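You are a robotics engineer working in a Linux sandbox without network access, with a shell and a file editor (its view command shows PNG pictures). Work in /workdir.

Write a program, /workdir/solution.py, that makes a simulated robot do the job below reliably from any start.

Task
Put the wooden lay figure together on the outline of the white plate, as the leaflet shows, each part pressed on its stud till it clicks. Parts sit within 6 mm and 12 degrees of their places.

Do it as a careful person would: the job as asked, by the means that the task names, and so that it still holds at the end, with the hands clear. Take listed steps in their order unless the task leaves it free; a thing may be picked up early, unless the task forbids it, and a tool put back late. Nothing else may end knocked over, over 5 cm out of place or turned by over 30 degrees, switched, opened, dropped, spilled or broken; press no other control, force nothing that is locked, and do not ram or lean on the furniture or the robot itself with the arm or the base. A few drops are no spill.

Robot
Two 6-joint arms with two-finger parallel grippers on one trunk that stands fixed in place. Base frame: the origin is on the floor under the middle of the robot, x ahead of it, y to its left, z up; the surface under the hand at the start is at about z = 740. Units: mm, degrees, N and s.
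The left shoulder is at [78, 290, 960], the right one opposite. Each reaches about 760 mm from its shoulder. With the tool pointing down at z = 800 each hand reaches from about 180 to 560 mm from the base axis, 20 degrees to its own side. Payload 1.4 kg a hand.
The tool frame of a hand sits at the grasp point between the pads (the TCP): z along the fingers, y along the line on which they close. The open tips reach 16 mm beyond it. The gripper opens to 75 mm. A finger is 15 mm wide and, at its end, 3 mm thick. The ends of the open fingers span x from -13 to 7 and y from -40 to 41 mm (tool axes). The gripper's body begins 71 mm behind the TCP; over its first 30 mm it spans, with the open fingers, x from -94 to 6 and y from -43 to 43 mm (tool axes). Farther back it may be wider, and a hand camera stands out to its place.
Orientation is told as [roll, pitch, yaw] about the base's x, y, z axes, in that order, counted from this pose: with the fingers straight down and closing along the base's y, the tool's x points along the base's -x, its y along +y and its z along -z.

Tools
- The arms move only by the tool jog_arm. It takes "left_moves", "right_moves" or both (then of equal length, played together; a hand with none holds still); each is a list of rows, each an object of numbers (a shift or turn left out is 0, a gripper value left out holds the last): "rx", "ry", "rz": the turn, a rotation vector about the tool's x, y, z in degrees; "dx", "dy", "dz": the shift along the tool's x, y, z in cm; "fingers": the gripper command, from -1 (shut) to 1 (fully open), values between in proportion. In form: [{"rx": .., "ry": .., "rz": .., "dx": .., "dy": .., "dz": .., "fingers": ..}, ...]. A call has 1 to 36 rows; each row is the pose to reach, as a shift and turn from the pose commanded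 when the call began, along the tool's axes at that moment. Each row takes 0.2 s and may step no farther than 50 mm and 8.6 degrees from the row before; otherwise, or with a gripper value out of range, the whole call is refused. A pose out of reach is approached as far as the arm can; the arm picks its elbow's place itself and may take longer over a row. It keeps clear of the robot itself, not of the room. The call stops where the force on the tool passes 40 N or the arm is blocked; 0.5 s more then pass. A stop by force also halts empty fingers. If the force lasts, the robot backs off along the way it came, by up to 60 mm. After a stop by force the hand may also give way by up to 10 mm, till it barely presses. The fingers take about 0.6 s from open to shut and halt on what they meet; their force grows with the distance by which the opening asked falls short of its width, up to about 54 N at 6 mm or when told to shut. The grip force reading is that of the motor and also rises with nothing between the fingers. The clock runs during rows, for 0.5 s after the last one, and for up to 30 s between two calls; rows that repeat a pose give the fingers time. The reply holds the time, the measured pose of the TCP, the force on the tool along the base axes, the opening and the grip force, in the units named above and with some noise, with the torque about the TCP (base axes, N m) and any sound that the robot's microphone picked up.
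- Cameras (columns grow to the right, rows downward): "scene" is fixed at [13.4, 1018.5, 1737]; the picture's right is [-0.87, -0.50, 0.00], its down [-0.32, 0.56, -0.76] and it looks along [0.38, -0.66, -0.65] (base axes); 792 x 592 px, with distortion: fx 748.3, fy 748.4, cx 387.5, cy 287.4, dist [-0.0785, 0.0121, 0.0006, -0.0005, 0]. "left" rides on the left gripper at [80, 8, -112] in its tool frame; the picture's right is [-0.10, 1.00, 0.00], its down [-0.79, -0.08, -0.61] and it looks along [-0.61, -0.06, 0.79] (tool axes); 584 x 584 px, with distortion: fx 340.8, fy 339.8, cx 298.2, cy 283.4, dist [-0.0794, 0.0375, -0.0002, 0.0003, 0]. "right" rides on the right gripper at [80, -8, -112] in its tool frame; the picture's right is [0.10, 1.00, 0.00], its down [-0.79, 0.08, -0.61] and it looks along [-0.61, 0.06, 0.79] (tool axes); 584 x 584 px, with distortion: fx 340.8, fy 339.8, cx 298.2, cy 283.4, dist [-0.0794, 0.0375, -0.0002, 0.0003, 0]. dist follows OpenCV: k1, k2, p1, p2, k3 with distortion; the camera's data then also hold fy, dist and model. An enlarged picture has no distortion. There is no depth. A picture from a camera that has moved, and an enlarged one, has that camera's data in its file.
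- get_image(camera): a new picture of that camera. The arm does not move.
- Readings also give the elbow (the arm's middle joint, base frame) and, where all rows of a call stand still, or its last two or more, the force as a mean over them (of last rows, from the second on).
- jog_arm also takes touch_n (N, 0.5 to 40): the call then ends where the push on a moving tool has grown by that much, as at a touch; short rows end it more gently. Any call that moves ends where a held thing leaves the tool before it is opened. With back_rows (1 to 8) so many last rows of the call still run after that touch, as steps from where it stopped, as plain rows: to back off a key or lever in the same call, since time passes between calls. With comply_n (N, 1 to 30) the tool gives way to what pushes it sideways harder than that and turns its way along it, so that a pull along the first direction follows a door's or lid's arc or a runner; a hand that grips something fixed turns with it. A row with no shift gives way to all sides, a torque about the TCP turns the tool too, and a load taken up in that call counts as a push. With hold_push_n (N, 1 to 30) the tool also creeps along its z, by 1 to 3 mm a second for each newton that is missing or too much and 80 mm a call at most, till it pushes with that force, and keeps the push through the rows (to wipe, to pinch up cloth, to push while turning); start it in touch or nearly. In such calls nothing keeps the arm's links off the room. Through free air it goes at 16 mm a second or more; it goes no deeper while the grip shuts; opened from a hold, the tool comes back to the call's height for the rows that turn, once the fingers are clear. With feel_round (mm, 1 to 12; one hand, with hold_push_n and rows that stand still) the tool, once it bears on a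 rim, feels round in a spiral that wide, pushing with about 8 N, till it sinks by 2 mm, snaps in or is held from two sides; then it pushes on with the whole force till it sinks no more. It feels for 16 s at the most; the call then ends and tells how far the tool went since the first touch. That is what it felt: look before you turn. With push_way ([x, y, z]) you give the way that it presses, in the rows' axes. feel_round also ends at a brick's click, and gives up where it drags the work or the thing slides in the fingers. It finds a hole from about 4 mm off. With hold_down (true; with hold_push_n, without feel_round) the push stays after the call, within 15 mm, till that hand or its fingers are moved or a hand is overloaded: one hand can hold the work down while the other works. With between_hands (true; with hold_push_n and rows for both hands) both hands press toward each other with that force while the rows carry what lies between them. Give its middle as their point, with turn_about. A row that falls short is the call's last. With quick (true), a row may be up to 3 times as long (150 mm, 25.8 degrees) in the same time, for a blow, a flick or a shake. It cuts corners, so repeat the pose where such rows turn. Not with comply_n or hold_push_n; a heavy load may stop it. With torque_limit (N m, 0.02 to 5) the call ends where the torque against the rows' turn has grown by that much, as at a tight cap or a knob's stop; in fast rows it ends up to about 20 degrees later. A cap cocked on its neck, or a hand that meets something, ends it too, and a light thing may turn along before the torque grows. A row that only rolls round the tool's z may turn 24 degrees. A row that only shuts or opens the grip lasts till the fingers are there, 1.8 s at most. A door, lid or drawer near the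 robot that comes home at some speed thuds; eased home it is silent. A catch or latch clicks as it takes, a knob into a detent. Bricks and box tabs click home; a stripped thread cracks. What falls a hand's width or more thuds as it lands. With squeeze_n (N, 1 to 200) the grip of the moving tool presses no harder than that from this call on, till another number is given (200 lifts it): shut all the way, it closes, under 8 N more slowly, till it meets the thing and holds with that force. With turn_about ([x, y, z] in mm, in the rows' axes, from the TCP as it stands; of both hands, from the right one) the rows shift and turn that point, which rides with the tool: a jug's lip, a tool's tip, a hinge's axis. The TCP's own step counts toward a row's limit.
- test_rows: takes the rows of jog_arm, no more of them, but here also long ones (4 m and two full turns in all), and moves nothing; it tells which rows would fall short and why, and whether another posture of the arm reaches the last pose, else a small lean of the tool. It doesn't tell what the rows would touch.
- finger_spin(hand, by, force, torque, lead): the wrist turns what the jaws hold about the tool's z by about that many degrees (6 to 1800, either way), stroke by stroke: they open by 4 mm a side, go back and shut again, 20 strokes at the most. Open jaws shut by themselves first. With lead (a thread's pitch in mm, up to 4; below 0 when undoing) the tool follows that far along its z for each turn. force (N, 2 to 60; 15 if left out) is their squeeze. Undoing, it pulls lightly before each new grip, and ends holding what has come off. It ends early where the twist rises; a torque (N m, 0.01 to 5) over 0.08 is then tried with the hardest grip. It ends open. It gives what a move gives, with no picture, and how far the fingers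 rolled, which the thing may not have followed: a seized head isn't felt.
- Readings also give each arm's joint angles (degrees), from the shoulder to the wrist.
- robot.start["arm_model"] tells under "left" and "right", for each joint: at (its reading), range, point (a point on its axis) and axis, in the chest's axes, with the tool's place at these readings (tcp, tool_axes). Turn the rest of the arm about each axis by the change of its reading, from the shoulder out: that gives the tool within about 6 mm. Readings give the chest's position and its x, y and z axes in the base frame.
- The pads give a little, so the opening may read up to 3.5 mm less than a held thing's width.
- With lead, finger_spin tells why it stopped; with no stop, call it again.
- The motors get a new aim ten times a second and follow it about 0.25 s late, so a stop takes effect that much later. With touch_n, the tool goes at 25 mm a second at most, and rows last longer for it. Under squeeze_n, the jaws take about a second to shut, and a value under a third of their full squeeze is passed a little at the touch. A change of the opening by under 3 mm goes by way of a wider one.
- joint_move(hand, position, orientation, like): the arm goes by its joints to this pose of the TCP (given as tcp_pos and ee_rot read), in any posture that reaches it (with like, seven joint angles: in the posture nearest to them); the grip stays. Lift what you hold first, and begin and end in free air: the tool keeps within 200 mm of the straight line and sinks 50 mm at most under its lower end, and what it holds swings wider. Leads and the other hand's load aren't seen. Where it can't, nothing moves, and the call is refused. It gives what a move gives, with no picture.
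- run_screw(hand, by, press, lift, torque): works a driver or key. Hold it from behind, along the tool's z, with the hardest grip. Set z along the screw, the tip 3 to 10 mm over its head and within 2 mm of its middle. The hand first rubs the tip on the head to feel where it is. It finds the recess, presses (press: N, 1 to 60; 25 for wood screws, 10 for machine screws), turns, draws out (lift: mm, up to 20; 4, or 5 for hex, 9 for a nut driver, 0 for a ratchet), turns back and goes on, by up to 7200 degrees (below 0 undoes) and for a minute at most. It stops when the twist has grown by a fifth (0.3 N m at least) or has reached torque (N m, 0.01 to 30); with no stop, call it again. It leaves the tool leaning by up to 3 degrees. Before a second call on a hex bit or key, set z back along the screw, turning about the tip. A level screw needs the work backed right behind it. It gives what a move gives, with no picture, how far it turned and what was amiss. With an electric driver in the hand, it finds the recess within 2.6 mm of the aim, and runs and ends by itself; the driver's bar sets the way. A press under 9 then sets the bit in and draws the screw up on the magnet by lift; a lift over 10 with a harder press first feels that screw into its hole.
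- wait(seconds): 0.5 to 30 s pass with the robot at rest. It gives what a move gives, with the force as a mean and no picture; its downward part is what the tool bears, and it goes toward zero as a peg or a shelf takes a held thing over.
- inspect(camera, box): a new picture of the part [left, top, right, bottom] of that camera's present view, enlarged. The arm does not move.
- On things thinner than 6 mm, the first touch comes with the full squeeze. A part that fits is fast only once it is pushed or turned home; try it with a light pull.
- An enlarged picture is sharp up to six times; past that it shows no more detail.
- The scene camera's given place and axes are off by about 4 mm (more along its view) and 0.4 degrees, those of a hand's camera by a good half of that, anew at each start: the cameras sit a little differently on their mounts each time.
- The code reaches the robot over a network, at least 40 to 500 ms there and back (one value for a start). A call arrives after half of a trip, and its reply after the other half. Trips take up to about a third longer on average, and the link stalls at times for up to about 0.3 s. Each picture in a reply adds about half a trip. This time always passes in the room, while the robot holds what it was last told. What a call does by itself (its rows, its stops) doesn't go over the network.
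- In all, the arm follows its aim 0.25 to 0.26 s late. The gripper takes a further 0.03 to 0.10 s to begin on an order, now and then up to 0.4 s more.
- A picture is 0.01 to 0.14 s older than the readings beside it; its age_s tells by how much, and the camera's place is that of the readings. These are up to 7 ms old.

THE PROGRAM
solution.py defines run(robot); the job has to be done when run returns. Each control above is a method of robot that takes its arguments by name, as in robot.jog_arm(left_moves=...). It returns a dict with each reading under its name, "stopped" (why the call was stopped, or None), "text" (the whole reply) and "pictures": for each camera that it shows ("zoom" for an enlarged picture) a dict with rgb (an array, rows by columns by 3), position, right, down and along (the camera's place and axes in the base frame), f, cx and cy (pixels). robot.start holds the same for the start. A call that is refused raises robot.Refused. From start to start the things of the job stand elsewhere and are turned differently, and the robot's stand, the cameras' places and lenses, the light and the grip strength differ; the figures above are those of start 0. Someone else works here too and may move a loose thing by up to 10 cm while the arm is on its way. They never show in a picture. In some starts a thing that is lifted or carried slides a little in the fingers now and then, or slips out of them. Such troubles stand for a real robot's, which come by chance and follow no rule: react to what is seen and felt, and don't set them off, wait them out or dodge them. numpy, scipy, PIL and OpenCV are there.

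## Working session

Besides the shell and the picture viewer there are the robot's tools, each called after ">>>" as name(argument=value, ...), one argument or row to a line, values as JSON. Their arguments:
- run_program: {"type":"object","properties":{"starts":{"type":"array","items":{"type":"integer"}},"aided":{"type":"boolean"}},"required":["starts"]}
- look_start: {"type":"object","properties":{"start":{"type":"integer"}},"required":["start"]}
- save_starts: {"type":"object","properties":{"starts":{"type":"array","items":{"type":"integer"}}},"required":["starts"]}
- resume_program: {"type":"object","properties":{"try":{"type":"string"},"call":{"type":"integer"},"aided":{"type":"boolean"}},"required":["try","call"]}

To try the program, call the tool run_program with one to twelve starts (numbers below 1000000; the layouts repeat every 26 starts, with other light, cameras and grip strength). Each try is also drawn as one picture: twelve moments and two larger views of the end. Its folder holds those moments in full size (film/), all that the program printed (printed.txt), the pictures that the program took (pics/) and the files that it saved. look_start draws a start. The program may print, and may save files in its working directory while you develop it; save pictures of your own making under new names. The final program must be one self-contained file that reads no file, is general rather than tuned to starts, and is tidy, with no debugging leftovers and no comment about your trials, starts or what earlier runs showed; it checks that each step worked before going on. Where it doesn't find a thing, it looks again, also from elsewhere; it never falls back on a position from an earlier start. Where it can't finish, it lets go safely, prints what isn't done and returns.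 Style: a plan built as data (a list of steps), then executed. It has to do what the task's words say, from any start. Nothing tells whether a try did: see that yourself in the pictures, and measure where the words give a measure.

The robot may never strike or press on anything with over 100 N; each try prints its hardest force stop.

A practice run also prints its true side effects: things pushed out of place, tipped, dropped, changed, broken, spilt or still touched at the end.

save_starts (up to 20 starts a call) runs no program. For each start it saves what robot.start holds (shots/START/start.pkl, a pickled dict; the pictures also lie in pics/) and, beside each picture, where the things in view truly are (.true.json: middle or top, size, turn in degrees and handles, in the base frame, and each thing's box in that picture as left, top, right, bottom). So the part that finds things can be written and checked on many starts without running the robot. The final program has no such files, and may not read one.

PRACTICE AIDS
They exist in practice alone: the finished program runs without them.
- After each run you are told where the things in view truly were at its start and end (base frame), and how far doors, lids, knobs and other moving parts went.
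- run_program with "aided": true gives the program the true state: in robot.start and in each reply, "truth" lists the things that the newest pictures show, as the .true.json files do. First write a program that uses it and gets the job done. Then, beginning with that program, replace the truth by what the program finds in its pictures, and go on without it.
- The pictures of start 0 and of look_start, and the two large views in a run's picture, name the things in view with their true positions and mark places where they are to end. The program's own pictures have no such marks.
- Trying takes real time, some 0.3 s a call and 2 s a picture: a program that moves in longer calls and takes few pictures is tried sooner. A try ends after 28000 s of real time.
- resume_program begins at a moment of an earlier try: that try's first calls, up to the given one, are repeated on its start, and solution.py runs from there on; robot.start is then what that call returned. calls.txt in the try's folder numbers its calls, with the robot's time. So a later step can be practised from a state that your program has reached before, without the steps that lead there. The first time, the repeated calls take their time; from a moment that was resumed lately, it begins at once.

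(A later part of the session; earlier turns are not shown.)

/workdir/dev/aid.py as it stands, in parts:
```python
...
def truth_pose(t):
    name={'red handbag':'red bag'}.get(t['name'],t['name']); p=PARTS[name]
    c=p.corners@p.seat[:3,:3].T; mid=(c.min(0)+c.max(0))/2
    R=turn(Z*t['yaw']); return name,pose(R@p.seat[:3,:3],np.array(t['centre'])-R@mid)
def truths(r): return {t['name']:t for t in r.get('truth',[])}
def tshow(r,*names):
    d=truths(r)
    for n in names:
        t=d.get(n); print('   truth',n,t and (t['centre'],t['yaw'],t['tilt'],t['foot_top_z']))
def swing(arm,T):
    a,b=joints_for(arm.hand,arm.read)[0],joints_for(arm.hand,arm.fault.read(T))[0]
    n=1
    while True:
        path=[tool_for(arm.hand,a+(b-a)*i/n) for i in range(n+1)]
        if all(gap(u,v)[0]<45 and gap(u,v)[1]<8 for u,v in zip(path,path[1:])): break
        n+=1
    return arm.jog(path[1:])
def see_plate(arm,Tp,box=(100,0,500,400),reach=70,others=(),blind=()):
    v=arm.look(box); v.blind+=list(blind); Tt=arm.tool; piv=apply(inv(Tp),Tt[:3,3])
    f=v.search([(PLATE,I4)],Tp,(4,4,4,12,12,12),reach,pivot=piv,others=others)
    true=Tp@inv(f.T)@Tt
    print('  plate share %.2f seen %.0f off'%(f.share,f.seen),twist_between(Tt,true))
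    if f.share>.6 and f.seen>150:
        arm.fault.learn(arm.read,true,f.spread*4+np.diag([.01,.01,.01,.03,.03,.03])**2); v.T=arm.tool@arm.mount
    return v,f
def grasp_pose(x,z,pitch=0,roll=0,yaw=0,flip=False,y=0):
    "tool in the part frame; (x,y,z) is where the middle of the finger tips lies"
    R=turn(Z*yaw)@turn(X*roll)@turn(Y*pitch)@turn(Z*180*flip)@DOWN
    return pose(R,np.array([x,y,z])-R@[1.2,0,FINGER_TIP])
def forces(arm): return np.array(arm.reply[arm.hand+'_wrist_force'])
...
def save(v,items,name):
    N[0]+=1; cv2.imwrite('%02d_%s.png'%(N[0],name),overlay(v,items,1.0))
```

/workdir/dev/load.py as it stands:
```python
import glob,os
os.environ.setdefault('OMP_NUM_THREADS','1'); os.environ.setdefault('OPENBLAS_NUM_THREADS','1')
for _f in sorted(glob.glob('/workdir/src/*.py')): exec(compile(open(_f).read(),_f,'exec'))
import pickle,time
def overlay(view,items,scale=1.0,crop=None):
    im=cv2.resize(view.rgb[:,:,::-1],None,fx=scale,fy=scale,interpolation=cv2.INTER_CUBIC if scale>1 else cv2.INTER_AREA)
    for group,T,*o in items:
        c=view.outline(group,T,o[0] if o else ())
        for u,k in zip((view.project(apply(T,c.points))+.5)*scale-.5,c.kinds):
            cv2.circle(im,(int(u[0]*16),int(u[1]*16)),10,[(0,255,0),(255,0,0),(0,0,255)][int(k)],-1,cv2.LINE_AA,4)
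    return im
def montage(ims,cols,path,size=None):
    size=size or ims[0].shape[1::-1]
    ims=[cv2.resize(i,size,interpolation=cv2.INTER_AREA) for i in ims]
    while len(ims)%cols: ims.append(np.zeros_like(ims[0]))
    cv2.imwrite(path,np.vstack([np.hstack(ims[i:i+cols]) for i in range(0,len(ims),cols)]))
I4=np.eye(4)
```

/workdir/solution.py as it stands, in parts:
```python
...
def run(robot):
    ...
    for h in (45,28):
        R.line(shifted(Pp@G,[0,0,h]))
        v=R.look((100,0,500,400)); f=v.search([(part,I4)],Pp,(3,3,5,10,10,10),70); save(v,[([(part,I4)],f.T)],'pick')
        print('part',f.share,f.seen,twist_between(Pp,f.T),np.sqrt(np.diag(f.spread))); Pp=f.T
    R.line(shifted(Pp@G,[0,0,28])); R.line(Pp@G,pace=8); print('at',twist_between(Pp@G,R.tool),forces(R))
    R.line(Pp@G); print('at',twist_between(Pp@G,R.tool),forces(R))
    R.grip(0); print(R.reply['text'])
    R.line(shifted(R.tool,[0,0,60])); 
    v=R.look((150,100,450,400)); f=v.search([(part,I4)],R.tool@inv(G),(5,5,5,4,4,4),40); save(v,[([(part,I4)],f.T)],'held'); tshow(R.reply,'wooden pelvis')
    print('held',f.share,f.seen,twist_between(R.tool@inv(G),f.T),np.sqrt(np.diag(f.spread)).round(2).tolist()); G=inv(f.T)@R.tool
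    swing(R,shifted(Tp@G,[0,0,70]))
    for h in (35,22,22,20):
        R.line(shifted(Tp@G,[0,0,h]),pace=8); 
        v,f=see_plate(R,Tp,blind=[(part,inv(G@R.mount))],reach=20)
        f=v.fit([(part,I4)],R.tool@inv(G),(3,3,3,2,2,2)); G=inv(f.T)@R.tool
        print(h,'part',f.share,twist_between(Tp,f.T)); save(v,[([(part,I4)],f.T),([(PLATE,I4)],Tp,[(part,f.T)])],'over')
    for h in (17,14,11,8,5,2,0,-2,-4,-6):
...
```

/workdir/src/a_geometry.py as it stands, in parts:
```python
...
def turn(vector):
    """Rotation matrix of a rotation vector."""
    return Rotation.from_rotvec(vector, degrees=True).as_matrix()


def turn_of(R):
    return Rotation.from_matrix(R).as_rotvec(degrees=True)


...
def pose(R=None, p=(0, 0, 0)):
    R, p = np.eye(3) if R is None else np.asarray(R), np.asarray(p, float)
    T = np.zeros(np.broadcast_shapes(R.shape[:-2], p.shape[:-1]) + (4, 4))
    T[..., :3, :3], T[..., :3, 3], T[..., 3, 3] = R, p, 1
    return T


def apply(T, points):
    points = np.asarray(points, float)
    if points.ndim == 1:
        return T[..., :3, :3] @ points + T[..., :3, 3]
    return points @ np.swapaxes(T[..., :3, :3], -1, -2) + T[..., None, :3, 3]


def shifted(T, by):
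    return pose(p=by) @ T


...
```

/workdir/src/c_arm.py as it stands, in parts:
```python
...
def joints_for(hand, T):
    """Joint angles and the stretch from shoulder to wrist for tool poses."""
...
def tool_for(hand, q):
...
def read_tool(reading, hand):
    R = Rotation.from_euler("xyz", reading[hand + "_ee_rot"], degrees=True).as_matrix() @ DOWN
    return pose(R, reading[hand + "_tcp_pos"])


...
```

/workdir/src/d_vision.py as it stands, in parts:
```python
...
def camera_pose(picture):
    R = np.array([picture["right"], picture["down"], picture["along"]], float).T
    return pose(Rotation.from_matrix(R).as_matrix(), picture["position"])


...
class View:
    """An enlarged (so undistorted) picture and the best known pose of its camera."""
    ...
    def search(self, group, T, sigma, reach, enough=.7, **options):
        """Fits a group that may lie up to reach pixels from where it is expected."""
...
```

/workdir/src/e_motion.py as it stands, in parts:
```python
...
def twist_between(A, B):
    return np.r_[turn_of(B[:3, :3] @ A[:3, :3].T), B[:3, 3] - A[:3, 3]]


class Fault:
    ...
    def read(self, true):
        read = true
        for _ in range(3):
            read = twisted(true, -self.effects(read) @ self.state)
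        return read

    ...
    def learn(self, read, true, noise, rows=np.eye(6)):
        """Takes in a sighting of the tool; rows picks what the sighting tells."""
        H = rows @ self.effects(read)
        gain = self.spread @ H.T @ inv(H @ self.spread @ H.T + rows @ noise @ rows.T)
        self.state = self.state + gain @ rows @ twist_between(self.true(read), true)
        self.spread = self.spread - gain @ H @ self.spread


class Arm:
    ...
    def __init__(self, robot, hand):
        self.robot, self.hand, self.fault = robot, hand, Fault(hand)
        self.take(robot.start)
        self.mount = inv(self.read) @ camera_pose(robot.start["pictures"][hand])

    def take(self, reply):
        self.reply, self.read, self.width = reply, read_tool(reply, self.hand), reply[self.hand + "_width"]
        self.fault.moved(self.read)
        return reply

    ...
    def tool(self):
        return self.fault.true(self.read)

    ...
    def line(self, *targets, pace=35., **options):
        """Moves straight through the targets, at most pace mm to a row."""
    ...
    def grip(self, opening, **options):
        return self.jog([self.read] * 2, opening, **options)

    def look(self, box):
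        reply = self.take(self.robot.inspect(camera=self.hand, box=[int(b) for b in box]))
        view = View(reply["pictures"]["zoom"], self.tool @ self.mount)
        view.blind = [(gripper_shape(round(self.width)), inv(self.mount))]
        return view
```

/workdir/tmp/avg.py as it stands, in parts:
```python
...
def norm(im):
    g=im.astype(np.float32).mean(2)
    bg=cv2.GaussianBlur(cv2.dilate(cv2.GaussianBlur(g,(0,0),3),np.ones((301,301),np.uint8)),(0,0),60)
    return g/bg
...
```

```bash
cd /workdir; python - <<'EOF'
s=open('src/e_motion.py').read()
s=s.replace('''        reply = self.take(self.robot.inspect(camera=self.hand, box=[int(b) for b in box]))
        view = View(reply["pictures"]["zoom"], self.tool @ self.mount)
''','''        self.seen = self.robot.inspect(camera=self.hand, box=[int(b) for b in box])
        picture = self.seen["pictures"]["zoom"]
        self.read = camera_pose(picture) @ inv(self.mount)
        view = View(picture, self.tool @ self.mount)
''')
open('src/e_motion.py','w').write(s)
s=open('solution.py').read().replace('tshow(R.reply','tshow(R.seen'); open('solution.py','w').write(s)
import sys; sys.path.insert(0,'dev')
from load import *
D=pickle.load(open('runs/007_start8/views.pkl','rb')); st=D['start']
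for sh in D['shots'][:3]:
    print({k:v for k,v in sh['pic'].items() if k!='rgb'})
for sh in D['shots'][:12]:
    h=sh['hand']; mount=inv(read_tool(st,h))@camera_pose(st['pictures'][h])
    print(twist_between(read_tool(sh['read'],h),camera_pose(sh['pic'])@inv(mount)).round(2))
EOF
```

```text
{'position': array([397.8, 169.6, 902.6]), 'right': array([0.5253, 0.8266, 0.202 ]), 'down': array([ 0.3162, -0.4101,  0.8555]), 'along': array([ 0.7901, -0.3854, -0.4768]), 'f': 477.0, 'cx': 289.6, 'cy': 415.0, 'age_s': 0.03}
{'position': array([370.4,  47.5, 919.8]), 'right': array([0.0637, 0.8086, 0.5849]), 'down': array([ 0.492 , -0.5354,  0.6865]), 'along': array([ 0.8683,  0.2441, -0.4319]), 'f': 477.0, 'cx': 289.6, 'cy': 415.0, 'age_s': 0.034}
{'position': array([460.3,  61.7, 880.7]), 'right': array([ 0.5339,  0.7656, -0.3589]), 'down': array([0.4688, 0.0852, 0.8791]), 'along': array([ 0.7037, -0.6377, -0.3135]), 'f': 477.0, 'cx': 289.6, 'cy': 415.0, 'age_s': 0.025}
[ 0.09 -0.09  0.02 -0.09  0.48  0.09]
[ 0.1   0.02  0.06 -0.36  0.04 -0.07]
[ 0.05 -0.16  0.04 -0.2   0.57 -0.25]
[ 0.1  -0.13  0.08 -0.06  0.    0.08]
[ 0.04 -0.05  0.03 -0.27  0.35  0.07]
[ 0.05 -0.01 -0.03  0.8   0.3   0.13]
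[ 0.06  0.    0.04 -0.24  0.36  0.18]
[0.08 0.02 0.04 0.74 0.11 0.21]
[ 0.05 -0.02  0.01  0.38  0.35 -0.19]
[ 0.08 -0.04  0.02  0.78  0.79  0.13]
[ 0.11  0.17 -0.01 -0.08  0.91 -1.44]
[0.14 0.05 0.01 0.25 0.13 0.24]
```

>>> run_program(
  starts=[8],
  aided=true,
)

```text
start 8: the program ran to its end; ended at 103 s after 70 calls; force stops 0; side effects: none; picture: runs/009_start8/film.png
truly, at the start (base frame, mm): wooden pelvis middle [517.0, -426.0, 759.0], turned 16.0 degrees; wooden waist middle [433.0, -337.0, 758.0], turned -16.0 degrees; wooden chest middle [562.0, 310.0, 760.0], turned -179.0 degrees; wooden neck middle [496.0, 441.0, 757.0], turned 67.0 degrees; wooden head middle [345.0, 313.0, 760.0], turned 34.0 degrees; pale thigh middle [419.0, 421.0, 759.0], turned 141.0 degrees; pale shin middle [352.0, 86.0, 758.0], turned -177.0 degrees; pale foot middle [297.0, 398.0, 757.0], turned -169.0 degrees; pale upper arm middle [577.0, 412.0, 758.0], turned -159.0 degrees; pale forearm middle [345.0, 25.0, 757.0], turned 38.0 degrees; pale hand middle [352.0, 145.0, 757.0], turned -180.0 degrees; dark thigh middle [365.0, -220.0, 759.0], turned 74.0 degrees; dark shin middle [263.0, -341.0, 749.0], turned -87.0 degrees; dark foot middle [360.0, -45.0, 757.0], turned 164.0 degrees; dark upper arm middle [352.0, -105.0, 758.0], turned 141.0 degrees; dark forearm middle [628.0, -323.0, 757.0], turned 82.0 degrees
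truly, at the end (base frame, mm): wooden pelvis middle [537.0, -310.0, 759.0], turned 26.0 degrees; wooden waist middle [433.0, -337.0, 758.0], turned -16.0 degrees; wooden chest middle [562.0, 310.0, 760.0], turned -179.0 degrees; wooden neck middle [496.0, 441.0, 757.0], turned 67.0 degrees; wooden head middle [345.0, 313.0, 760.0], turned 34.0 degrees; pale thigh middle [419.0, 421.0, 759.0], turned 141.0 degrees; pale shin middle [352.0, 86.0, 758.0], turned -177.0 degrees; pale foot middle [297.0, 398.0, 757.0], turned -169.0 degrees; pale upper arm middle [577.0, 412.0, 758.0], turned -159.0 degrees; pale forearm middle [345.0, 25.0, 757.0], turned 38.0 degrees; pale hand middle [352.0, 145.0, 757.0], turned 180.0 degrees; dark thigh middle [365.0, -220.0, 759.0], turned 74.0 degrees; dark shin middle [263.0, -341.0, 749.0], turned -87.0 degrees; dark foot middle [360.0, -45.0, 757.0], turned 164.0 degrees; dark upper arm middle [352.0, -105.0, 758.0], turned 141.0 degrees; dark forearm middle [628.0, -323.0, 757.0], turned 82.0 degrees
ion: [0.1, -0.1, 960.0]
chest axes: [[1.0, 0.0, 0.0], [0.0, 1.0, 0.0], [0.0, 0.0, 1.0]]
   truth wooden pelvis ([538.0, -343.0, 759.0], 28.0, 0, [749.0, 769.0])
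held 0.10528139146731179 300.61418860854616 [ 2.2  5.1 -4.2  4.8  7.5  0.2] [0.91, 0.86, 0.25, 0.23, 0.21, 0.67]
  plate share 0.99 seen 1436 off [ 0.1  0.1  0.1  1.8 -1.3  1. ]
35 part 0 [  1.1  -1.5   0.6 -19.1 -14.2  62.9]
  plate share 0.98 seen 1392 off [ 0.  -0.  -0.1  0.3 -0.6  0.1]
22 part 0 [  1.3  -1.9   0.6 -14.5 -11.7  54.7]
  plate share 0.98 seen 1380 off [ 0.  -0.  -0.   0.  -0.2  0.6]
22 part 0 [  1.1  -1.5   0.6 -15.2 -12.1  50. ]
  plate share 0.97 seen 1287 off [ 0.1 -0.1 -0.1  0.3 -1.   0.5]
20 part 0 [ 1.3 -2.4  0.2 -9.8 -9.8 43.1]
17 [ 1.6 -3.2 -0.  -5.7 -6.1 35.9] [-1.2 -1.   0.5] None []
14 [  0.   -0.4   0.1 -17.5 -10.6  26. ] [ 0.5 -0.7  0.2] None []
11 [ 1.3 -2.6 -0.1 -6.7 -5.3 23.2] [-1.4 -1.3  0.1] None []
8 [ 1.3 -2.5 -0.2 -6.6 -5.5 22.8] [-0.8 -0.4 -0.1] None []
5 [  0.3  -0.7  -0.2 -13.4  -9.9  14.7] [-1.6 -1.3  0.2] None []
2 [ 0.7 -1.6 -0.1 -9.4 -6.8 12.4] [0.6 0.9 0.1] None []
0 [  0.3  -0.7  -0.1 -12.5  -8.4   8.4] [ 0.5  0.9 -0.7] None []
-2 [ -0.2   0.2  -0.1 -16.3 -10.2   6.2] [ 0.   0.3 -0.6] None []
-4 [ -0.2   0.3  -0.  -16.4  -9.4   2.7] [-0.6  0.4 -1.7] None []
-6 [ -0.1   0.   -0.4 -15.6  -8.3   2.4] [-0.1  0.4 -1.4] None []
t: 98.1
left_tcp_pos: [249.4, 449.4, 961.1]
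left_ee_rot: [0.1, 0.4, 0.3]
left_wrist_force: [0.8, -0.8, -0.2]
left_wrist_torque: [-0.01, 0.02, -0.02]
left_width: 75.2
left_grasp_force: 0.0
left_joint angles: [-32.5, 1.6, 0.0, 107.4, 71.4, 90.3, -32.2]
left_elbow: [82.6, 315.0, 1225.1]
right_tcp_pos: [502.0, -0.2, 783.9]
right_ee_rot: [-3.2, -2.8, -83.8]
right_wrist_force: [-0.1, 0.4, -1.4]
right_wrist_torque: [0.0, 0.01, 0.01]
right_width: 0.3
right_grasp_force: 35.4
right_joint angles: [30.2, 82.7, 0.0, 13.8, 87.6, 91.2, 114.1]
right_elbow: [304.1, -160.5, 991.5]
right hand out of reach, approached as far as the arm can: row 3 (row 3: joint 4 at its end (1 is at the shoulder); short by 5.0 mm and 0.0 degrees)
right joints allow a turn about the tool's z of: [0.0, 0.0]
chest position: [0.1, -0.1, 960.0]
chest axes: [[1.0, 0.0, 0.0], [0.0, 1.0, 0.0], [0.0, 0.0, 1.0]]
   truth wooden pelvis ([537.0, -310.0, 759.0], 26.0, 0, [749.0, 769.0])
  plate share 0.96 seen 1326 off [  0.1   0.    0.4 -13.1  -5.1  -0.7]
end 0.37008631978829026 [ 1.8  0.2  0.   0.7 -0.8 -4.8]
   truth wooden pelvis ([537.0, -310.0, 759.0], 26.0, 0, [749.0, 769.0])
```

```bash
cd /workdir/runs/009_start8; head -75 printed.txt | cut -c1-200 | grep -v '^left\|^chest'; ls
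```

```text
  plate share 0.99 seen 2182 off [-0.6  0.8 -2.  -0.6 -7.4 -3.7]
  plate share 0.98 seen 2168 off [-0.6  0.5 -0.2 -3.6 -2.8  0.1]
  plate share 0.99 seen 2300 off [ 0.1  0.3 -0.1  1.5  1.3 -0.4]
t: 13.7
right_tcp_pos: [508.9, -57.6, 833.4]
right_ee_rot: [-2.0, -1.9, 92.2]
right_wrist_force: [-2.0, -1.6, 0.2]
right_wrist_torque: [0.01, 0.0, -0.05]
right_width: 74.8
right_grasp_force: 0.1
right_joint angles: [32.4, 70.6, 0.0, 26.9, 79.8, 89.3, -59.7]
right_elbow: [287.1, -156.9, 1047.4]
right joints allow a turn about the tool's z of: [0.0, -50.0]
[0, 0, 0] [0.0, 0.0, 0.0, -0.1, 0.1, 0.1] [-2.5 -1.6  0.2]
[1, 0, 0] [0.0, 0.0, 0.0, 1.8, -0.1, -1.2] [-2.8 -0.7 -0.5]
[1, 0, 0] [0.1, -0.1, -0.0, 1.0, 0.3, 1.4] [-0.5 -0.9  0.5]
[1, 0, 0] [0.0, 0.0, 0.0, 1.0, 0.1, 0.3] [-1.5 -0.9  0.2]
[-1, 0, 0] [-0.53, 0.78, 0.02, -3.5, -1.2, -4.0] [ 3.2  1.  -1.1]
[-1, 0, 0] [0.0, 0.0, 0.0, -0.9, -0.8, 0.3] [2.3 1.1 0. ]
[-1, 0, 0] [0.0, 0.0, 0.1, -0.5, 0.1, -0.3] [ 1.4  1.4 -0.2]
[-1, 0, 0] [0.0, 0.0, 0.0, -2.0, -0.2, -0.2] [3.2 1.6 0.2]
[0, 1, 0] [0.42, -0.58, 0.08, 3.0, 1.6, 3.4] [-3.3 -1.9  0. ]
[0, 1, 0] [0.0, -0.1, 0.1, -0.2, 1.4, 0.1] [-2.5 -2.  -0.2]
[0, 1, 0] [0.0, 0.0, 0.0, 0.0, 0.1, 0.0] [-2.2 -2.3 -0.4]
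[0, -1, 0] [0.1, -0.1, -0.1, 1.3, 0.2, 0.2] [-1.9 -0.6 -0.8]
[0, -1, 0] [0.0, 0.0, 0.0, 0.0, 0.1, 0.0] [-2.8 -0.8  0.7]
[0, -1, 0] [-0.32, 0.49, 0.02, -1.5, -1.5, -3.0] [ 1.9  0.5 -0.2]
[0, 0, -2] [-0.21, 0.29, -0.09, -1.4, -1.5, -3.3] [ 2.1  2.8 -0.3]
[0, 0, -2] [0.1, -0.1, -0.0, 0.6, 0.4, -0.7] [2.2 1.  0.5]
[0, 0, -2] [-0.1, 0.1, 0.0, 0.1, -0.8, -2.2] [ 2.1  2.  -0.5]
[0, 0, -2] [0.0, 0.0, 0.0, -1.2, 0.1, -2.3] [2.4 1.9 1.4]
[0, 0, 2] [0.32, -0.49, -0.01, 1.9, 0.3, 4.7] [-0.8 -1.7 -0.8]
[0, 0, 2] [0.0, 0.0, 0.0, 0.2, -0.1, 1.7] [-1.1 -2.1 -0.1]
[0, 0, 2] [-0.11, 0.2, -0.09, -0.9, -0.7, 1.3] [ 1.8  1.7 -0.2]
[0, 0, 2] [0.22, -0.39, -0.01, 1.8, 0.8, 4.2] [-2.1 -2.2 -0.2]
[0, 0, -10] [-0.43, 0.68, 0.02, -2.7, -1.6, -14.5] [-0.9 -0.2  0.8]
[0, 0, 10] [0.53, -0.78, 0.08, 2.3, 1.8, 13.5] [-2.2 -1.9 -0.4]
[0, 0, -10] [-0.32, 0.49, 0.12, -1.0, 0.1, -9.6] [0.3 0.6 0.4]
[0, 0, 0] [0.0, 0.0, 0.0, 0.0, 0.0, 0.0] [ 0.5  0.5 -0.5]
0 (array([-12.3,  71.8,  39.8,  68.4,  90. , -28.3]), np.float64(502.9607970044781)) (array([ 27.3,  73.4,  34.7,  71.9,  90. , 117.3]), np.float64(507.6732894520508))
1 (array([-17.9,  50. ,  82.6,  47.4,  90. , 146.1]), np.float64(425.8952311808564)) (array([ 35.4,  84.2,  13.8,  82.1,  90. , -54.6]), np.float64(554.5757024915825))
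part 0.1156594433611429 473.5428178822691 [ 4.2 -3.1 -0.2 19.1 29.8 10.9] [1.1 0.8 0.3 0.7 0.6 1. ]
part 0.1840909678018563 494.9860319696977 [-2.2  1.7  1.3  5.9  2.1 -3.9] [0.6 0.6 0.2 0.3 0.2 0.6]
at [ 0.4  0.3 -0.2 -2.3 -0.1  5. ] [ 1.6 -0.8 10.3]
at [ 0.   0.1  0.  -1.7 -0.1  5. ] [-0.4 -2.5 12.9]
t: 66.6
right_tcp_pos: [553.5, -385.9, 772.3]
right_ee_rot: [1.0, -2.3, 18.7]
right_wrist_force: [1.4, -0.7, -0.1]
right_mean force: [-0.02, 0.5, 8.52]
right_wrist_torque: [0.01, 0.02, -0.01]
right_width: 0.3
right_grasp_force: 35.9
right_joint angles: [-8.3, 82.1, 0.0, 17.5, 78.8, 88.0, -26.9]
right_elbow: [339.5, -341.0, 997.1]
right joints allow a turn about the tool's z of: [0.0, -90.0]
01_pick.png
02_pick.png
03_held.png
04_over.png
05_over.png
06_over.png
07_over.png
08_pressed.png
09_end.png
calls.txt
film
film.png
pics
printed.txt
solution.py
```

```bash
cd /workdir; cat > solution.py <<'EOF'
import sys; sys.path.insert(0,'/workdir/dev')
from aid import *
def run(robot):
    log=[]
    for hand in ('right','left'):
        A=Arm(robot,hand); s=SIDE[hand]
        def jm(T):
            rpy=Rotation.from_matrix(T[:3,:3]@DOWN).as_euler('xyz',degrees=True)
            A.take(robot.joint_move(hand=hand,position=[float(v) for v in T[:3,3]],orientation=[float(v) for v in rpy])); rec('jm',T); return T
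        def rec(tag,C): log.append((hand,tag,C,A.read,A.reply[hand+'_joint angles'],A.reply[hand+'_wrist_force'],A.reply['t'],A.reply['stopped']))
        def jog(C,path,**o):
            rows=[]
            for T in path:
                st=inv(C)@T; rows.append({k:float(v) for k,v in zip(("rx","ry","rz","dx","dy","dz"),[*turn_of(st[:3,:3]),*st[:3,3]/10])})
            A.take(robot.jog_arm(**{hand+'_moves':rows},**o)); rec('jog',path[-1]); return path[-1]
        for T0 in (pose(turn(Y*-25)@turn(Z*-20*s)@DOWN,[560,130*s,860]),pose(DOWN,[380,380*s,860])):
            C=jm(T0); q=joints_for(hand,C)[0]
            for d in (2,.3,.3,-.2,-.2,-.2,-.3,-.3,-.5,-2,.5,.5,3,0):
                q=q+d*np.array([1,-1,1,1,1,1]); C=jog(C,[tool_for(hand,q)])
            A.take(robot.wait(seconds=3)); rec('wait',C)
        C=jm(pose(DOWN,[430,560*s,820]))
        path=[shifted(C,[0,0,-10*i]) for i in range(1,9)]
        jog(C,path,touch_n=8); print(A.reply['text'])
        C=A.read
        C=jog(C,[C]*2); C=jog(C,[shifted(C,[0,0,10])]); C=jog(C,[shifted(C,[0,0,30])])
        for i in range(12):
            C=jog(C,[shifted(C,[0,0,-30 if i==0 else -3])])
            if A.reply['stopped']: print(A.reply['text']); break
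        C=jog(C,[C]*2); C=jog(C,[shifted(C,[0,0,40])]); C=jog(C,[shifted(C,[0,0,40])])
        jm(pose(DOWN,[250,450*s,960]))
    pickle.dump(log,open('log.pkl','wb'))
EOF
cat > tmp/lag.py <<'EOF'
import sys; sys.path.insert(0,'dev')
from load import *
np.set_printoptions(linewidth=200,suppress=True,precision=2,floatmode='fixed',sign=' ')
log=pickle.load(open(sys.argv[1],'rb')); last=None
for hand,tag,C,Rd,q,F,t,st in log:
    if hand!=sys.argv[2]: continue
    qc,qr=joints_for(hand,C)[0],joints_for(hand,Rd)[0]; q=np.delete(q,2)
    print(tag.ljust(4),'dc %5.1f'%((qc-last)[3] if last is not None else 0),'lag',qc-qr,'off',np.round((Rd-C)[:3,3],1).tolist(),'z %.1f'%Rd[2,3],F,st or ''); last=qc
EOF
```

```text
(no output)
```

>>> run_program(
  starts=[8],
  aided=true,
)

```text
start 8: the program ran to its end; ended at 150 s after 106 calls; force stops 0; side effects: none; picture: runs/010_start8/film.png
truly, at the start (base frame, mm): wooden pelvis middle [517.0, -426.0, 759.0], turned 16.0 degrees; wooden waist middle [433.0, -337.0, 758.0], turned -16.0 degrees; wooden chest middle [562.0, 310.0, 760.0], turned -179.0 degrees; wooden neck middle [496.0, 441.0, 757.0], turned 67.0 degrees; wooden head middle [345.0, 313.0, 760.0], turned 34.0 degrees; pale thigh middle [419.0, 421.0, 759.0], turned 141.0 degrees; pale shin middle [352.0, 86.0, 758.0], turned -177.0 degrees; pale foot middle [297.0, 398.0, 757.0], turned -169.0 degrees; pale upper arm middle [577.0, 412.0, 758.0], turned -159.0 degrees; pale forearm middle [345.0, 25.0, 757.0], turned 38.0 degrees; pale hand middle [352.0, 145.0, 757.0], turned -180.0 degrees; dark thigh middle [365.0, -220.0, 759.0], turned 74.0 degrees; dark shin middle [263.0, -341.0, 749.0], turned -87.0 degrees; dark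 foot middle [360.0, -45.0, 757.0], turned 164.0 degrees; dark upper arm middle [352.0, -105.0, 758.0], turned 141.0 degrees; dark forearm middle [628.0, -323.0, 757.0], turned 82.0 degrees
truly, at the end (base frame, mm): wooden pelvis middle [517.0, -426.0, 759.0], turned 16.0 degrees; wooden waist middle [433.0, -337.0, 758.0], turned -16.0 degrees; wooden chest middle [562.0, 310.0, 760.0], turned -179.0 degrees; wooden neck middle [496.0, 441.0, 757.0], turned 67.0 degrees; wooden head middle [345.0, 313.0, 760.0], turned 34.0 degrees; pale thigh middle [419.0, 421.0, 759.0], turned 141.0 degrees; pale shin middle [352.0, 86.0, 758.0], turned -177.0 degrees; pale foot middle [297.0, 398.0, 757.0], turned -169.0 degrees; pale upper arm middle [577.0, 412.0, 758.0], turned -159.0 degrees; pale forearm middle [345.0, 25.0, 757.0], turned 38.0 degrees; pale hand middle [352.0, 145.0, 757.0], turned -180.0 degrees; dark thigh middle [365.0, -220.0, 759.0], turned 74.0 degrees; dark shin middle [263.0, -341.0, 749.0], turned -87.0 degrees; dark foot middle [360.0, -45.0, 757.0], turned 164.0 degrees; dark upper arm middle [352.0, -105.0, 758.0], turned 141.0 degrees; dark forearm middle [628.0, -323.0, 757.0], turned 82.0 degrees
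t: 50.6
left_tcp_pos: [288.1, 422.5, 964.6]
left_ee_rot: [0.3, 0.4, 0.1]
left_wrist_force: [-0.8, -1.0, 0.8]
left_wrist_torque: [0.01, -0.01, 0.06]
left_width: 75.2
left_grasp_force: 0.1
left_joint angles: [-24.0, 6.1, 0.0, 101.7, 72.5, 90.5, -23.9]
left_elbow: [103.0, 316.8, 1222.6]
right_tcp_pos: [429.1, -561.3, 759.1]
right_ee_rot: [-0.6, 0.2, 0.1]
right_wrist_force: [0.3, -1.1, 1.8]
right_wrist_torque: [-0.08, 0.02, 0.01]
right_width: 74.8
right_grasp_force: 0.1
right_joint angles: [-32.1, 61.3, 0.0, 62.7, 55.8, 90.6, -32.2]
right_elbow: [270.5, -434.4, 1088.1]
right joints allow a turn about the tool's z of: [150.0, -80.0]
chest position: [0.1, -0.1, 960.0]
chest axes: [[1.0, 0.0, 0.0], [0.0, 1.0, 0.0], [0.0, 0.0, 1.0]]
stopped in row 8 (right hand): the force on the tool changed by as much as was asked; the commanded pose now lies on the row's line, as far along as the tool got
t: 125.8
left_tcp_pos: [429.5, 561.4, 761.6]
left_ee_rot: [0.6, 0.5, 0.1]
left_wrist_force: [0.4, 0.3, 1.4]
left_wrist_torque: [0.01, 0.02, 0.0]
left_width: 75.2
left_grasp_force: 0.0
left_joint angles: [-32.1, 61.4, 0.0, 61.9, 56.7, 90.8, -32.0]
left_elbow: [273.0, 432.2, 1085.3]
right_tcp_pos: [249.3, -450.3, 959.7]
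right_ee_rot: [-0.3, 0.3, -0.2]
right_wrist_force: [0.5, -0.4, -0.2]
right_wrist_torque: [0.0, -0.02, -0.02]
right_width: 75.1
right_grasp_force: 0.1
right_joint angles: [-32.6, 1.5, 0.0, 107.8, 70.8, 90.4, -32.4]
right_elbow: [81.5, -316.3, 1225.4]
left joints allow a turn about the tool's z of: [80.0, -150.0]
chest position: [0.1, -0.1, 960.0]
chest axes: [[1.0, 0.0, 0.0], [0.0, 1.0, 0.0], [0.0, 0.0, 1.0]]
stopped in row 8 (left hand): the force on the tool changed by as much as was asked; the commanded pose now lies on the row's line, as far along as the tool got
```

```bash
cd /workdir; python tmp/lag.py runs/010_start8/log.pkl right | cut -c1-190; grep -v '^left\|^right_\|^chest' runs/010_start8/printed.txt
```

```text
jm   dc   0.0 lag [ 0.07  0.09  0.15 -0.37  0.38 -0.19] off [-0.8, 0.3, 1.1] z 861.1 [-2.3, -0.8, -0.2] 
jog  dc   2.0 lag [ 0.13  0.16 -0.38  0.33  0.51  0.36] off [-0.1, -0.1, -0.5] z 865.4 [3.1, 1.1, -0.1] 
jog  dc   0.3 lag [ 0.05 -0.06  0.09 -0.11  0.44  0.19] off [-0.3, 0.6, -0.3] z 866.5 [-0.3, -0.6, 0.3] 
jog  dc   0.3 lag [-0.03 -0.06 -0.08  0.18  0.11  0.13] off [0.1, 0.5, -0.8] z 866.9 [2.0, 1.4, -0.6] 
jog  dc  -0.2 lag [-0.09  0.11 -0.32  0.05 -0.07 -0.04] off [-1.2, 0.1, -0.6] z 866.5 [-0.8, -0.4, -0.8] 
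jog  dc  -0.2 lag [-0.10  0.28 -0.47  0.05 -0.08 -0.24] off [-1.7, 0.1, -0.0] z 866.5 [0.8, 1.2, 0.3] 
jog  dc  -0.2 lag [-0.17  0.34 -0.30 -0.09 -0.18 -0.41] off [-1.5, 0.7, 1.4] z 867.3 [-2.2, -0.6, -1.4] 
jog  dc  -0.3 lag [ 0.03  0.33 -0.30  0.04 -0.08 -0.14] off [-0.5, -0.6, 1.4] z 866.4 [1.1, 0.1, 0.2] 
jog  dc  -0.3 lag [-0.09 -0.05  0.34 -0.28 -0.31 -0.26] off [0.3, 0.2, 1.2] z 865.3 [-2.4, -0.7, -0.5] 
jog  dc  -0.5 lag [-0.10  0.27 -0.26 -0.10 -0.40 -0.21] off [-1.1, -0.5, 1.1] z 863.7 [-3.1, -1.2, -0.4] 
jog  dc  -2.0 lag [-0.17  0.19 -0.11 -0.00 -0.36 -0.50] off [-0.4, 0.8, 1.3] z 858.1 [-2.7, -1.4, 0.1] 
jog  dc   0.5 lag [ 0.04 -0.14  0.06  0.06  0.09 -0.08] off [0.3, 0.0, -1.0] z 857.3 [-0.8, -0.6, -0.6] 
jog  dc   0.5 lag [ 0.12 -0.38  0.18 -0.13  0.37  0.41] off [-0.2, -0.5, -2.6] z 857.1 [-0.1, -0.5, -0.7] 
jog  dc   3.0 lag [-0.08  0.19 -0.89  0.70  0.27  0.28] off [-1.3, 0.7, -2.5] z 866.1 [3.6, 1.8, 0.4] 
jog  dc   0.0 lag [-0.09  0.31 -1.15  0.77  0.31  0.36] off [-2.1, 0.5, -2.8] z 865.8 [2.1, 1.1, -0.4] 
wait dc   0.0 lag [-0.09  0.40 -1.31  0.91  0.27  0.26] off [-2.1, 0.5, -2.7] z 865.9 [1.8, 0.8, 0.6] 
jm   dc   5.8 lag [-0.20 -0.15 -0.04  0.22 -0.61 -0.40] off [0.3, -0.4, -1.0] z 859.0 [1.4, -0.8, -0.5] 
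jog  dc   2.0 lag [-0.12  0.12 -0.20  0.30  0.14  0.08] off [0.4, 0.9, -0.4] z 865.7 [1.4, -0.2, -0.2] 
jog  dc   0.3 lag [ 0.13 -0.09  0.01  0.07  0.45  0.42] off [0.3, 0.2, -0.6] z 866.4 [-0.1, -0.3, -0.5] 
jog  dc   0.3 lag [ 0.04 -0.23  0.13  0.19  0.13  0.04] off [1.2, -0.1, -1.0] z 866.9 [1.6, 0.9, -0.4] 
jog  dc  -0.2 lag [-0.14 -0.15  0.12  0.11 -0.03 -0.14] off [1.1, 0.6, -0.5] z 866.8 [-1.4, 0.2, 0.5] 
jog  dc  -0.2 lag [-0.29 -0.09 -0.00 -0.03 -0.23 -0.39] off [-0.1, 1.2, -0.4] z 866.3 [-1.4, 0.5, 0.4] 
jog  dc  -0.2 lag [-0.08 -0.27  0.25 -0.24 -0.13 -0.28] off [0.0, 0.2, -0.4] z 865.7 [-2.2, -0.2, -0.6] 
jog  dc  -0.3 lag [-0.10  0.00 -0.05  0.08 -0.33 -0.50] off [-0.0, -0.0, -0.1] z 865.0 [-0.5, 0.1, -0.8] 
jog  dc  -0.3 lag [-0.21 -0.12  0.19 -0.26 -0.42 -0.41] off [-0.1, 0.2, 0.3] z 864.5 [-1.2, -0.1, -0.3] 
jog  dc  -0.5 lag [-0.07  0.12 -0.21  0.00 -0.31 -0.47] off [-1.1, 0.0, -0.0] z 862.7 [-1.3, 0.2, 0.0] 
jog  dc  -2.0 lag [ 0.09  0.04  0.47 -0.65 -0.36 -0.02] off [-0.3, -1.5, 2.3] z 859.0 [-1.8, 1.1, -0.2] 
jog  dc   0.5 lag [ 0.23 -0.32  0.50 -0.22  0.05  0.23] off [1.1, -1.7, 0.1] z 858.3 [2.0, -0.3, 1.0] 
jog  dc   0.5 lag [ 0.42 -0.47  0.59 -0.31  0.29  0.72] off [0.9, -2.4, -0.4] z 859.3 [0.4, -0.6, -0.8] 
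jog  dc   3.0 lag [ 0.39 -0.51  0.74 -0.11  0.28  0.48] off [2.6, -2.1, -0.2] z 868.6 [0.5, -0.4, -0.1] 
jog  dc   0.0 lag [ 0.38 -0.49  0.70 -0.10  0.28  0.47] off [2.5, -2.0, -0.2] z 868.6 [0.9, -0.4, -0.9] 
wait dc   0.0 lag [ 0.38 -0.47  0.67 -0.09  0.28  0.47] off [2.4, -2.0, -0.2] z 868.6 [0.5, -1.2, -1.0] 
jm   dc   9.1 lag [-0.17  0.01  0.29 -0.15 -0.62 -0.47] off [0.5, -0.5, 1.5] z 821.5 [-2.9, 1.4, 0.3] 
jog  dc -12.5 lag [-0.03  2.19  0.25 -2.29 -0.61  0.07] off [-0.9, -1.3, 19.1] z 759.1 [0.3, -1.1, 1.8] stopped in row 8 (right hand): the force on the tool changed by as much as was asked; 
jog  dc   2.3 lag [-0.05 -0.14  0.32 -0.09  0.05 -0.05] off [1.1, 0.0, 0.1] z 759.2 [-1.5, 1.0, 0.2] 
jog  dc   1.5 lag [-0.08 -0.36 -0.18  0.26  0.06 -0.08] off [-0.5, 1.3, -3.5] z 765.6 [0.6, -0.2, -0.7] 
jog  dc   4.8 lag [ 0.07 -0.59  0.16  0.16  0.06 -0.03] off [-0.4, -0.2, -4.0] z 795.1 [-1.4, 0.6, -0.3] 
jog  dc  -4.8 lag [ 0.01  0.09 -0.09  0.03  0.14  0.01] off [0.1, 0.3, 0.3] z 769.4 [-0.5, 0.7, -1.0] 
jog  dc  -0.4 lag [ 0.01  0.14 -0.15 -0.04  0.08  0.01] off [-0.4, 0.4, 0.5] z 766.6 [0.0, 0.0, 0.7] 
jog  dc  -0.4 lag [-0.05 -0.09  0.26 -0.36  0.12 -0.05] off [0.1, 0.8, 0.4] z 763.5 [-2.3, 0.0, 1.2] 
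jog  dc  -0.4 lag [-0.03 -0.05  0.26 -0.40  0.12 -0.03] off [0.0, 0.7, 0.7] z 760.8 [-2.3, 2.3, 0.1] 
jog  dc  -0.4 lag [ 0.01  0.10  0.12 -0.27  0.08  0.01] off [0.0, 0.2, 1.3] z 758.4 [-1.3, 1.2, 4.5] 
jog  dc  -0.4 lag [ 0.03  0.23  0.38 -0.75  0.03 -0.07] off [-0.2, 0.0, 3.5] z 757.6 [-1.0, 1.1, 7.2] 
jog  dc  -0.4 lag [-0.05  0.30  0.76 -1.35 -0.30 -0.15] off [-0.4, -0.2, 5.9] z 757.0 [-1.9, 2.3, 9.3] 
jog  dc  -0.4 lag [-0.04  0.59  0.73 -1.63 -0.44 -0.14] off [-0.9, -0.4, 8.2] z 756.3 [0.9, 1.9, 12.9] 
jog  dc  -0.4 lag [-0.18  0.88  0.71 -1.93 -0.80 -0.28] off [-1.0, -0.2, 10.7] z 755.8 [0.0, 1.0, 15.6] 
jog  dc  -0.4 lag [-0.15  1.10  0.84 -2.32 -0.71 -0.24] off [-1.1, -0.2, 13.0] z 755.1 [2.0, 0.7, 21.5] 
jog  dc  -0.4 lag [-0.19  1.20  1.24 -2.99 -0.82 -0.29] off [-1.1, -0.1, 15.6] z 754.7 [0.2, 2.3, 22.3] 
jog  dc  -0.4 lag [-0.16  1.35  1.36 -3.49 -0.84 -0.26] off [-1.9, 0.0, 17.5] z 753.6 [1.5, 1.6, 26.4] 
jog  dc   0.0 lag [-0.16  1.35  1.36 -3.49 -0.84 -0.26] off [-1.9, 0.0, 17.5] z 753.6 [0.6, 2.0, 26.0] 
jog  dc   5.7 lag [-0.04 -1.32  1.53 -0.80 -0.01 -0.25] off [0.9, 0.0, -4.0] z 772.1 [0.1, 0.2, -0.4] 
jog  dc   6.6 lag [ 0.23 -1.07  1.18 -0.39  0.06  0.03] off [0.4, -2.2, -3.5] z 812.6 [0.2, -0.9, -0.3] 
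jm   dc   5.9 lag [-0.09 -0.13 -0.01  0.10 -0.50 -0.29] off [-0.2, -0.9, -0.4] z 959.6 [1.9, -0.8, 0.5] 
t: 50.6
right joints allow a turn about the tool's z of: [150.0, -80.0]
stopped in row 8 (right hand): the force on the tool changed by as much as was asked; the commanded pose now lies on the row's line, as far along as the tool got
t: 125.8
stopped in row 8 (left hand): the force on the tool changed by as much as was asked; the commanded pose now lies on the row's line, as far along as the tool got
```

```bash
cd /workdir; cat >> dev/aid.py <<'EOF'
def brief(arm):
    t=arm.reply['text'].split('\n'); return [l for l in t if not l.startswith(('left_','right_','chest','t:')) and 'joints allow' not in l]
def settle(arm,T,point=np.zeros(3),tol=.5,n=5,quiet=False):
    log=[]
    for i in range(n):
        e=apply(T,point)-apply(arm.tool,point); log.append(e.round(1).tolist())
        if norm(e[:2])<tol and abs(e[2])<2*tol: break
        arm.jog([shifted(arm.read,e)])
    if not quiet: print('   settle',log)
def best_flip(hand,Ts,**k):
    def cost(G): 
        return max(max(abs(joints_for(hand,T@G)[0][5])-100,joints_for(hand,T@G)[1]-495) for T in Ts)
    return min((grasp_pose(flip=f,**k) for f in (0,1)),key=cost)
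def locate(arm,name):
    tn={'red bag':'red handbag'}.get(name,name)
    for i in range(3):
        r=arm.robot.inspect(camera='scene',box=[0,0,792,592]) if i==0 else (arm.look((0,0,584,584)),arm.seen)[1]
        if tn in truths(r): return truth_pose(truths(r)[tn])[1]
def pick(arm,name,Pp,G,opening=75,**o):
    part=PARTS[name]; tn={'red bag':'red handbag'}.get(name,name)
    swing(arm,pose(arm.tool[:3,:3],[*arm.tool[:2,3]*.9,max(arm.tool[2,3],860)]))
    for i in range(3):
        swing(arm,shifted(Pp@G,[0,0,90])); arm.grip(opening); arm.look((0,0,584,584))
        P2=truth_pose(truths(arm.seen)[tn])[1]; moved=gap(P2,Pp)[0]>5; Pp=P2
        if not moved: break
    for h in (45,28):
        arm.line(shifted(Pp@G,[0,0,h]))
        v=arm.look((100,0,500,400)); f=v.search([(part,I4)],Pp,(3,3,5,10,10,10),60); save(v,[([(part,I4)],f.T)],'pick')
        print('part %.2f %.0f'%(f.share,f.seen),twist_between(Pp,f.T),np.sqrt(np.diag(f.spread)).round(2).tolist())
        true=Pp@inv(f.T)@arm.tool; arm.fault.learn(arm.read,true,np.diag([.7,.7,.7,.5,.5,.5])**2)
    arm.line(shifted(Pp@G,[0,0,22])); settle(arm,shifted(Pp@G,[0,0,20]),tol=1); arm.line(Pp@G,pace=8); print('at',twist_between(Pp@G,arm.tool),forces(arm))
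    arm.grip(0,**o); print('width',arm.width,arm.reply[arm.hand+'_grasp_force'],forces(arm),brief(arm))
    arm.line(shifted(arm.tool,[0,0,50]))
    v=arm.look((150,100,450,400)); f=v.search([(part,I4)],arm.tool@inv(G),(5,5,5,4,4,4),40); save(v,[([(part,I4)],f.T)],'held'); tshow(arm.seen,tn)
    print('held %.2f %.0f'%(f.share,f.seen),'in part frame',twist_between(I4,G@inv(arm.tool)@f.T),np.sqrt(np.diag(f.spread)).round(2).tolist())
    return inv(f.T)@arm.tool
def over(arm,name,G,Tp,done,Ts=None):
    part=PARTS[name]; Ts=Tp@part.seat if Ts is None else Ts; others=[(PARTS[n],T) for n,T in done.items()]
    swing(arm,shifted(Ts@G,[0,0,70])); top=STUD_TOP-EYE_BOTTOM if part.parent else PLATE_STUD_TOP
    for h in (top+18,top+8,top+3):
        arm.line(shifted(Ts@G,[0,0,h+2]),pace=8); settle(arm,shifted(Ts@G,[0,0,h]),inv(G)[:3,3],tol=1 if h>top+5 else .4)
        v,f=see_plate(arm,Tp,blind=[(part,inv(G@arm.mount))],reach=20,others=others)
        f=v.fit([(part,I4)],arm.tool@inv(G),(3,3,3,2,2,2)); G=inv(f.T)@arm.tool
        print(h,'part %.2f'%f.share,twist_between(Ts,f.T)); save(v,[([(part,I4)],f.T),([(PLATE,I4)],Tp,[(part,f.T)]+others)],'over')
    settle(arm,shifted(Ts@G,[0,0,top+1.5]),inv(G)[:3,3],tol=.4)
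    return G
def push(arm,name,G,Ts,step=2,limit=30,n=25):
    for i in range(n):
        arm.jog([shifted(arm.read,[0,0,-step])]); print('   ',twist_between(Ts,arm.tool@inv(G)),forces(arm),brief(arm))
        if arm.reply['stopped'] or 'click' in arm.reply['text'] or forces(arm)[2]>limit: break
def after(arm,name,Ts,G,opening=None):
    part=PARTS[name]; tn={'red bag':'red handbag'}.get(name,name)
    v=arm.look((150,100,450,400)); save(v,[],'pressed'); tshow(arm.seen,tn)
    arm.grip(opening or arm.width+8); print(brief(arm)); arm.line(shifted(arm.tool,[0,0,60])); print(brief(arm))
    v=arm.look((100,0,500,400)); save(v,[],'end'); tshow(arm.seen,tn)
EOF
cat > solution.py <<'EOF'
import sys; sys.path.insert(0,'/workdir/dev')
from aid import *
def run(robot):
    L,R=Arm(robot,'left'),Arm(robot,'right')
    Tp=pose(turn(-90*Z),[526,-8,757])
    swing(L,pose(DOWN,[250,450,960]))
    for P,rv,yaw in (([480,-60,860],[0,0,0],0),([520,-60,850],[20,-25,0],60)):
        swing(R,pose(turn(rv)@turn(Z*yaw)@DOWN,P)); see_plate(R,Tp)
    name='wooden pelvis'; Pp=truth_pose(truths(robot.start)[name])[1]
    G=grasp_pose(6,3,pitch=25,flip=0); print([joints_for('right',T@G) for T in (Pp,Tp)])
    G=pick(R,name,Pp,G)
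    G=over(R,name,G,Tp,{})
    push(R,name,G,Tp)
    after(R,name,Tp,G,75)
    pickle.dump((L.fault,R.fault,L.mount,R.mount),open('faults.pkl','wb'))
EOF
python - <<'EOF'
import sys; sys.path.insert(0,'dev')
from aid import *
Tp=pose(turn(-90*Z),[526,-8,757])
for p in (-25,25):
  for f in (0,1):
    G=grasp_pose(6,3,pitch=p,flip=f); print(p,f,[joints_for('right',T@G) for T in (pose(turn(Z*28),[538,-343,749]),Tp)])
EOF
```

```text
-25 0 [(array([ -7.2,  47.4,  88.2,  23.5,  75.9, -32.6]), np.float64(411.2102952569181)), (array([ 34.6,  84.4,  13.8,  96.7, 110.3, 127.3]), np.float64(568.1983981055621))]
-25 1 [(array([-14.2,  42.3, 109.4,   9.3,  73.5, 140.6]), np.float64(346.8723692618576)), (array([ 40.9,  88.4,  13.8,  94.8, 108.6, -46.3]), np.float64(618.6068340312954))]
25 0 [(array([  1.5,  89.4,  13.8,  99.5, 100.9, -24.3]), np.float64(596.232231316934)), (array([ 19.8,  62.3,  65.7,  43. ,  66.6, 111.7]), np.float64(464.19032527013354))]
25 1 [(array([ -2.6,  85.1,  13.8, 103. , 102.4, 151.8]), np.float64(525.1897793166347)), (array([ 28.2,  67.8,  45.9,  53.9,  68.1, -59.4]), np.float64(496.0957091668904))]
```

```bash
cd /workdir; cat >> dev/aid.py <<'EOF'
def slack(hand,T):
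    q,s=joints_for(hand,T); return min((q-JOINT_RANGE[:,0]).min(),(JOINT_RANGE[:,1]-q).min(),(512-s)*.7,25)
def choose(hand,Ts,x,z,pitches=range(-40,41,5),**k):
    Gs=[(grasp_pose(x,z+abs(np.sin(np.radians(p)))*4,pitch=p,flip=f,**k),p,f) for p in pitches for f in (0,1)]
    sc=[min(min(slack(hand,T@G),slack(hand,shifted(T@G,[0,0,60]))) for T in Ts)-.05*abs(p) for G,p,f in Gs]; i=int(np.argmax(sc)); print('choose',Gs[i][1:],sc[i]); return Gs[i][0],sc[i]
def put(arm,T,G):
    swing(arm,shifted(T@G,[0,0,60])); arm.line(shifted(T@G,[0,0,15])); arm.line(shifted(T@G,[0,0,-8]),touch_n=3); print('put',twist_between(T,arm.tool@inv(G)))
    arm.grip(min(75,arm.width+16)); arm.line(shifted(arm.tool,[0,0,60]))
def now(arm,name):
    arm.look((0,0,584,584)); return truth_pose(truths(arm.seen)[{'red bag':'red handbag'}.get(name,name)])[1]
EOF
cat > solution.py <<'EOF'
import sys; sys.path.insert(0,'/workdir/dev')
from aid import *
def run(robot):
    L,R=Arm(robot,'left'),Arm(robot,'right')
    Tp=pose(turn(-90*Z),[526,-8,757])
    swing(L,pose(DOWN,[250,450,960]))
    for P,rv,yaw in (([480,-60,860],[0,0,0],0),([520,-60,850],[20,-25,0],60)):
        swing(R,pose(turn(rv)@turn(Z*yaw)@DOWN,P)); see_plate(R,Tp)
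    name='wooden pelvis'; Pp=truth_pose(truths(robot.start)[name])[1]
    mid=pose(turn(Z*-40),[440,-130,749])
    G,_=choose('right',[Pp,mid],6,3,pitches=[-10,0])
    G=pick(R,name,Pp,G); put(R,mid,G); Pp=now(R,name)
    G,_=choose('right',[Pp,Tp],6,3)
    G=pick(R,name,Pp,G)
    G=over(R,name,G,Tp,{})
    push(R,name,G,Tp)
    after(R,name,Tp,G,75)
    pickle.dump((L.fault,R.fault,L.mount,R.mount),open('faults.pkl','wb'))
EOF
python -c "import solution"
```

```text
(no output)
```

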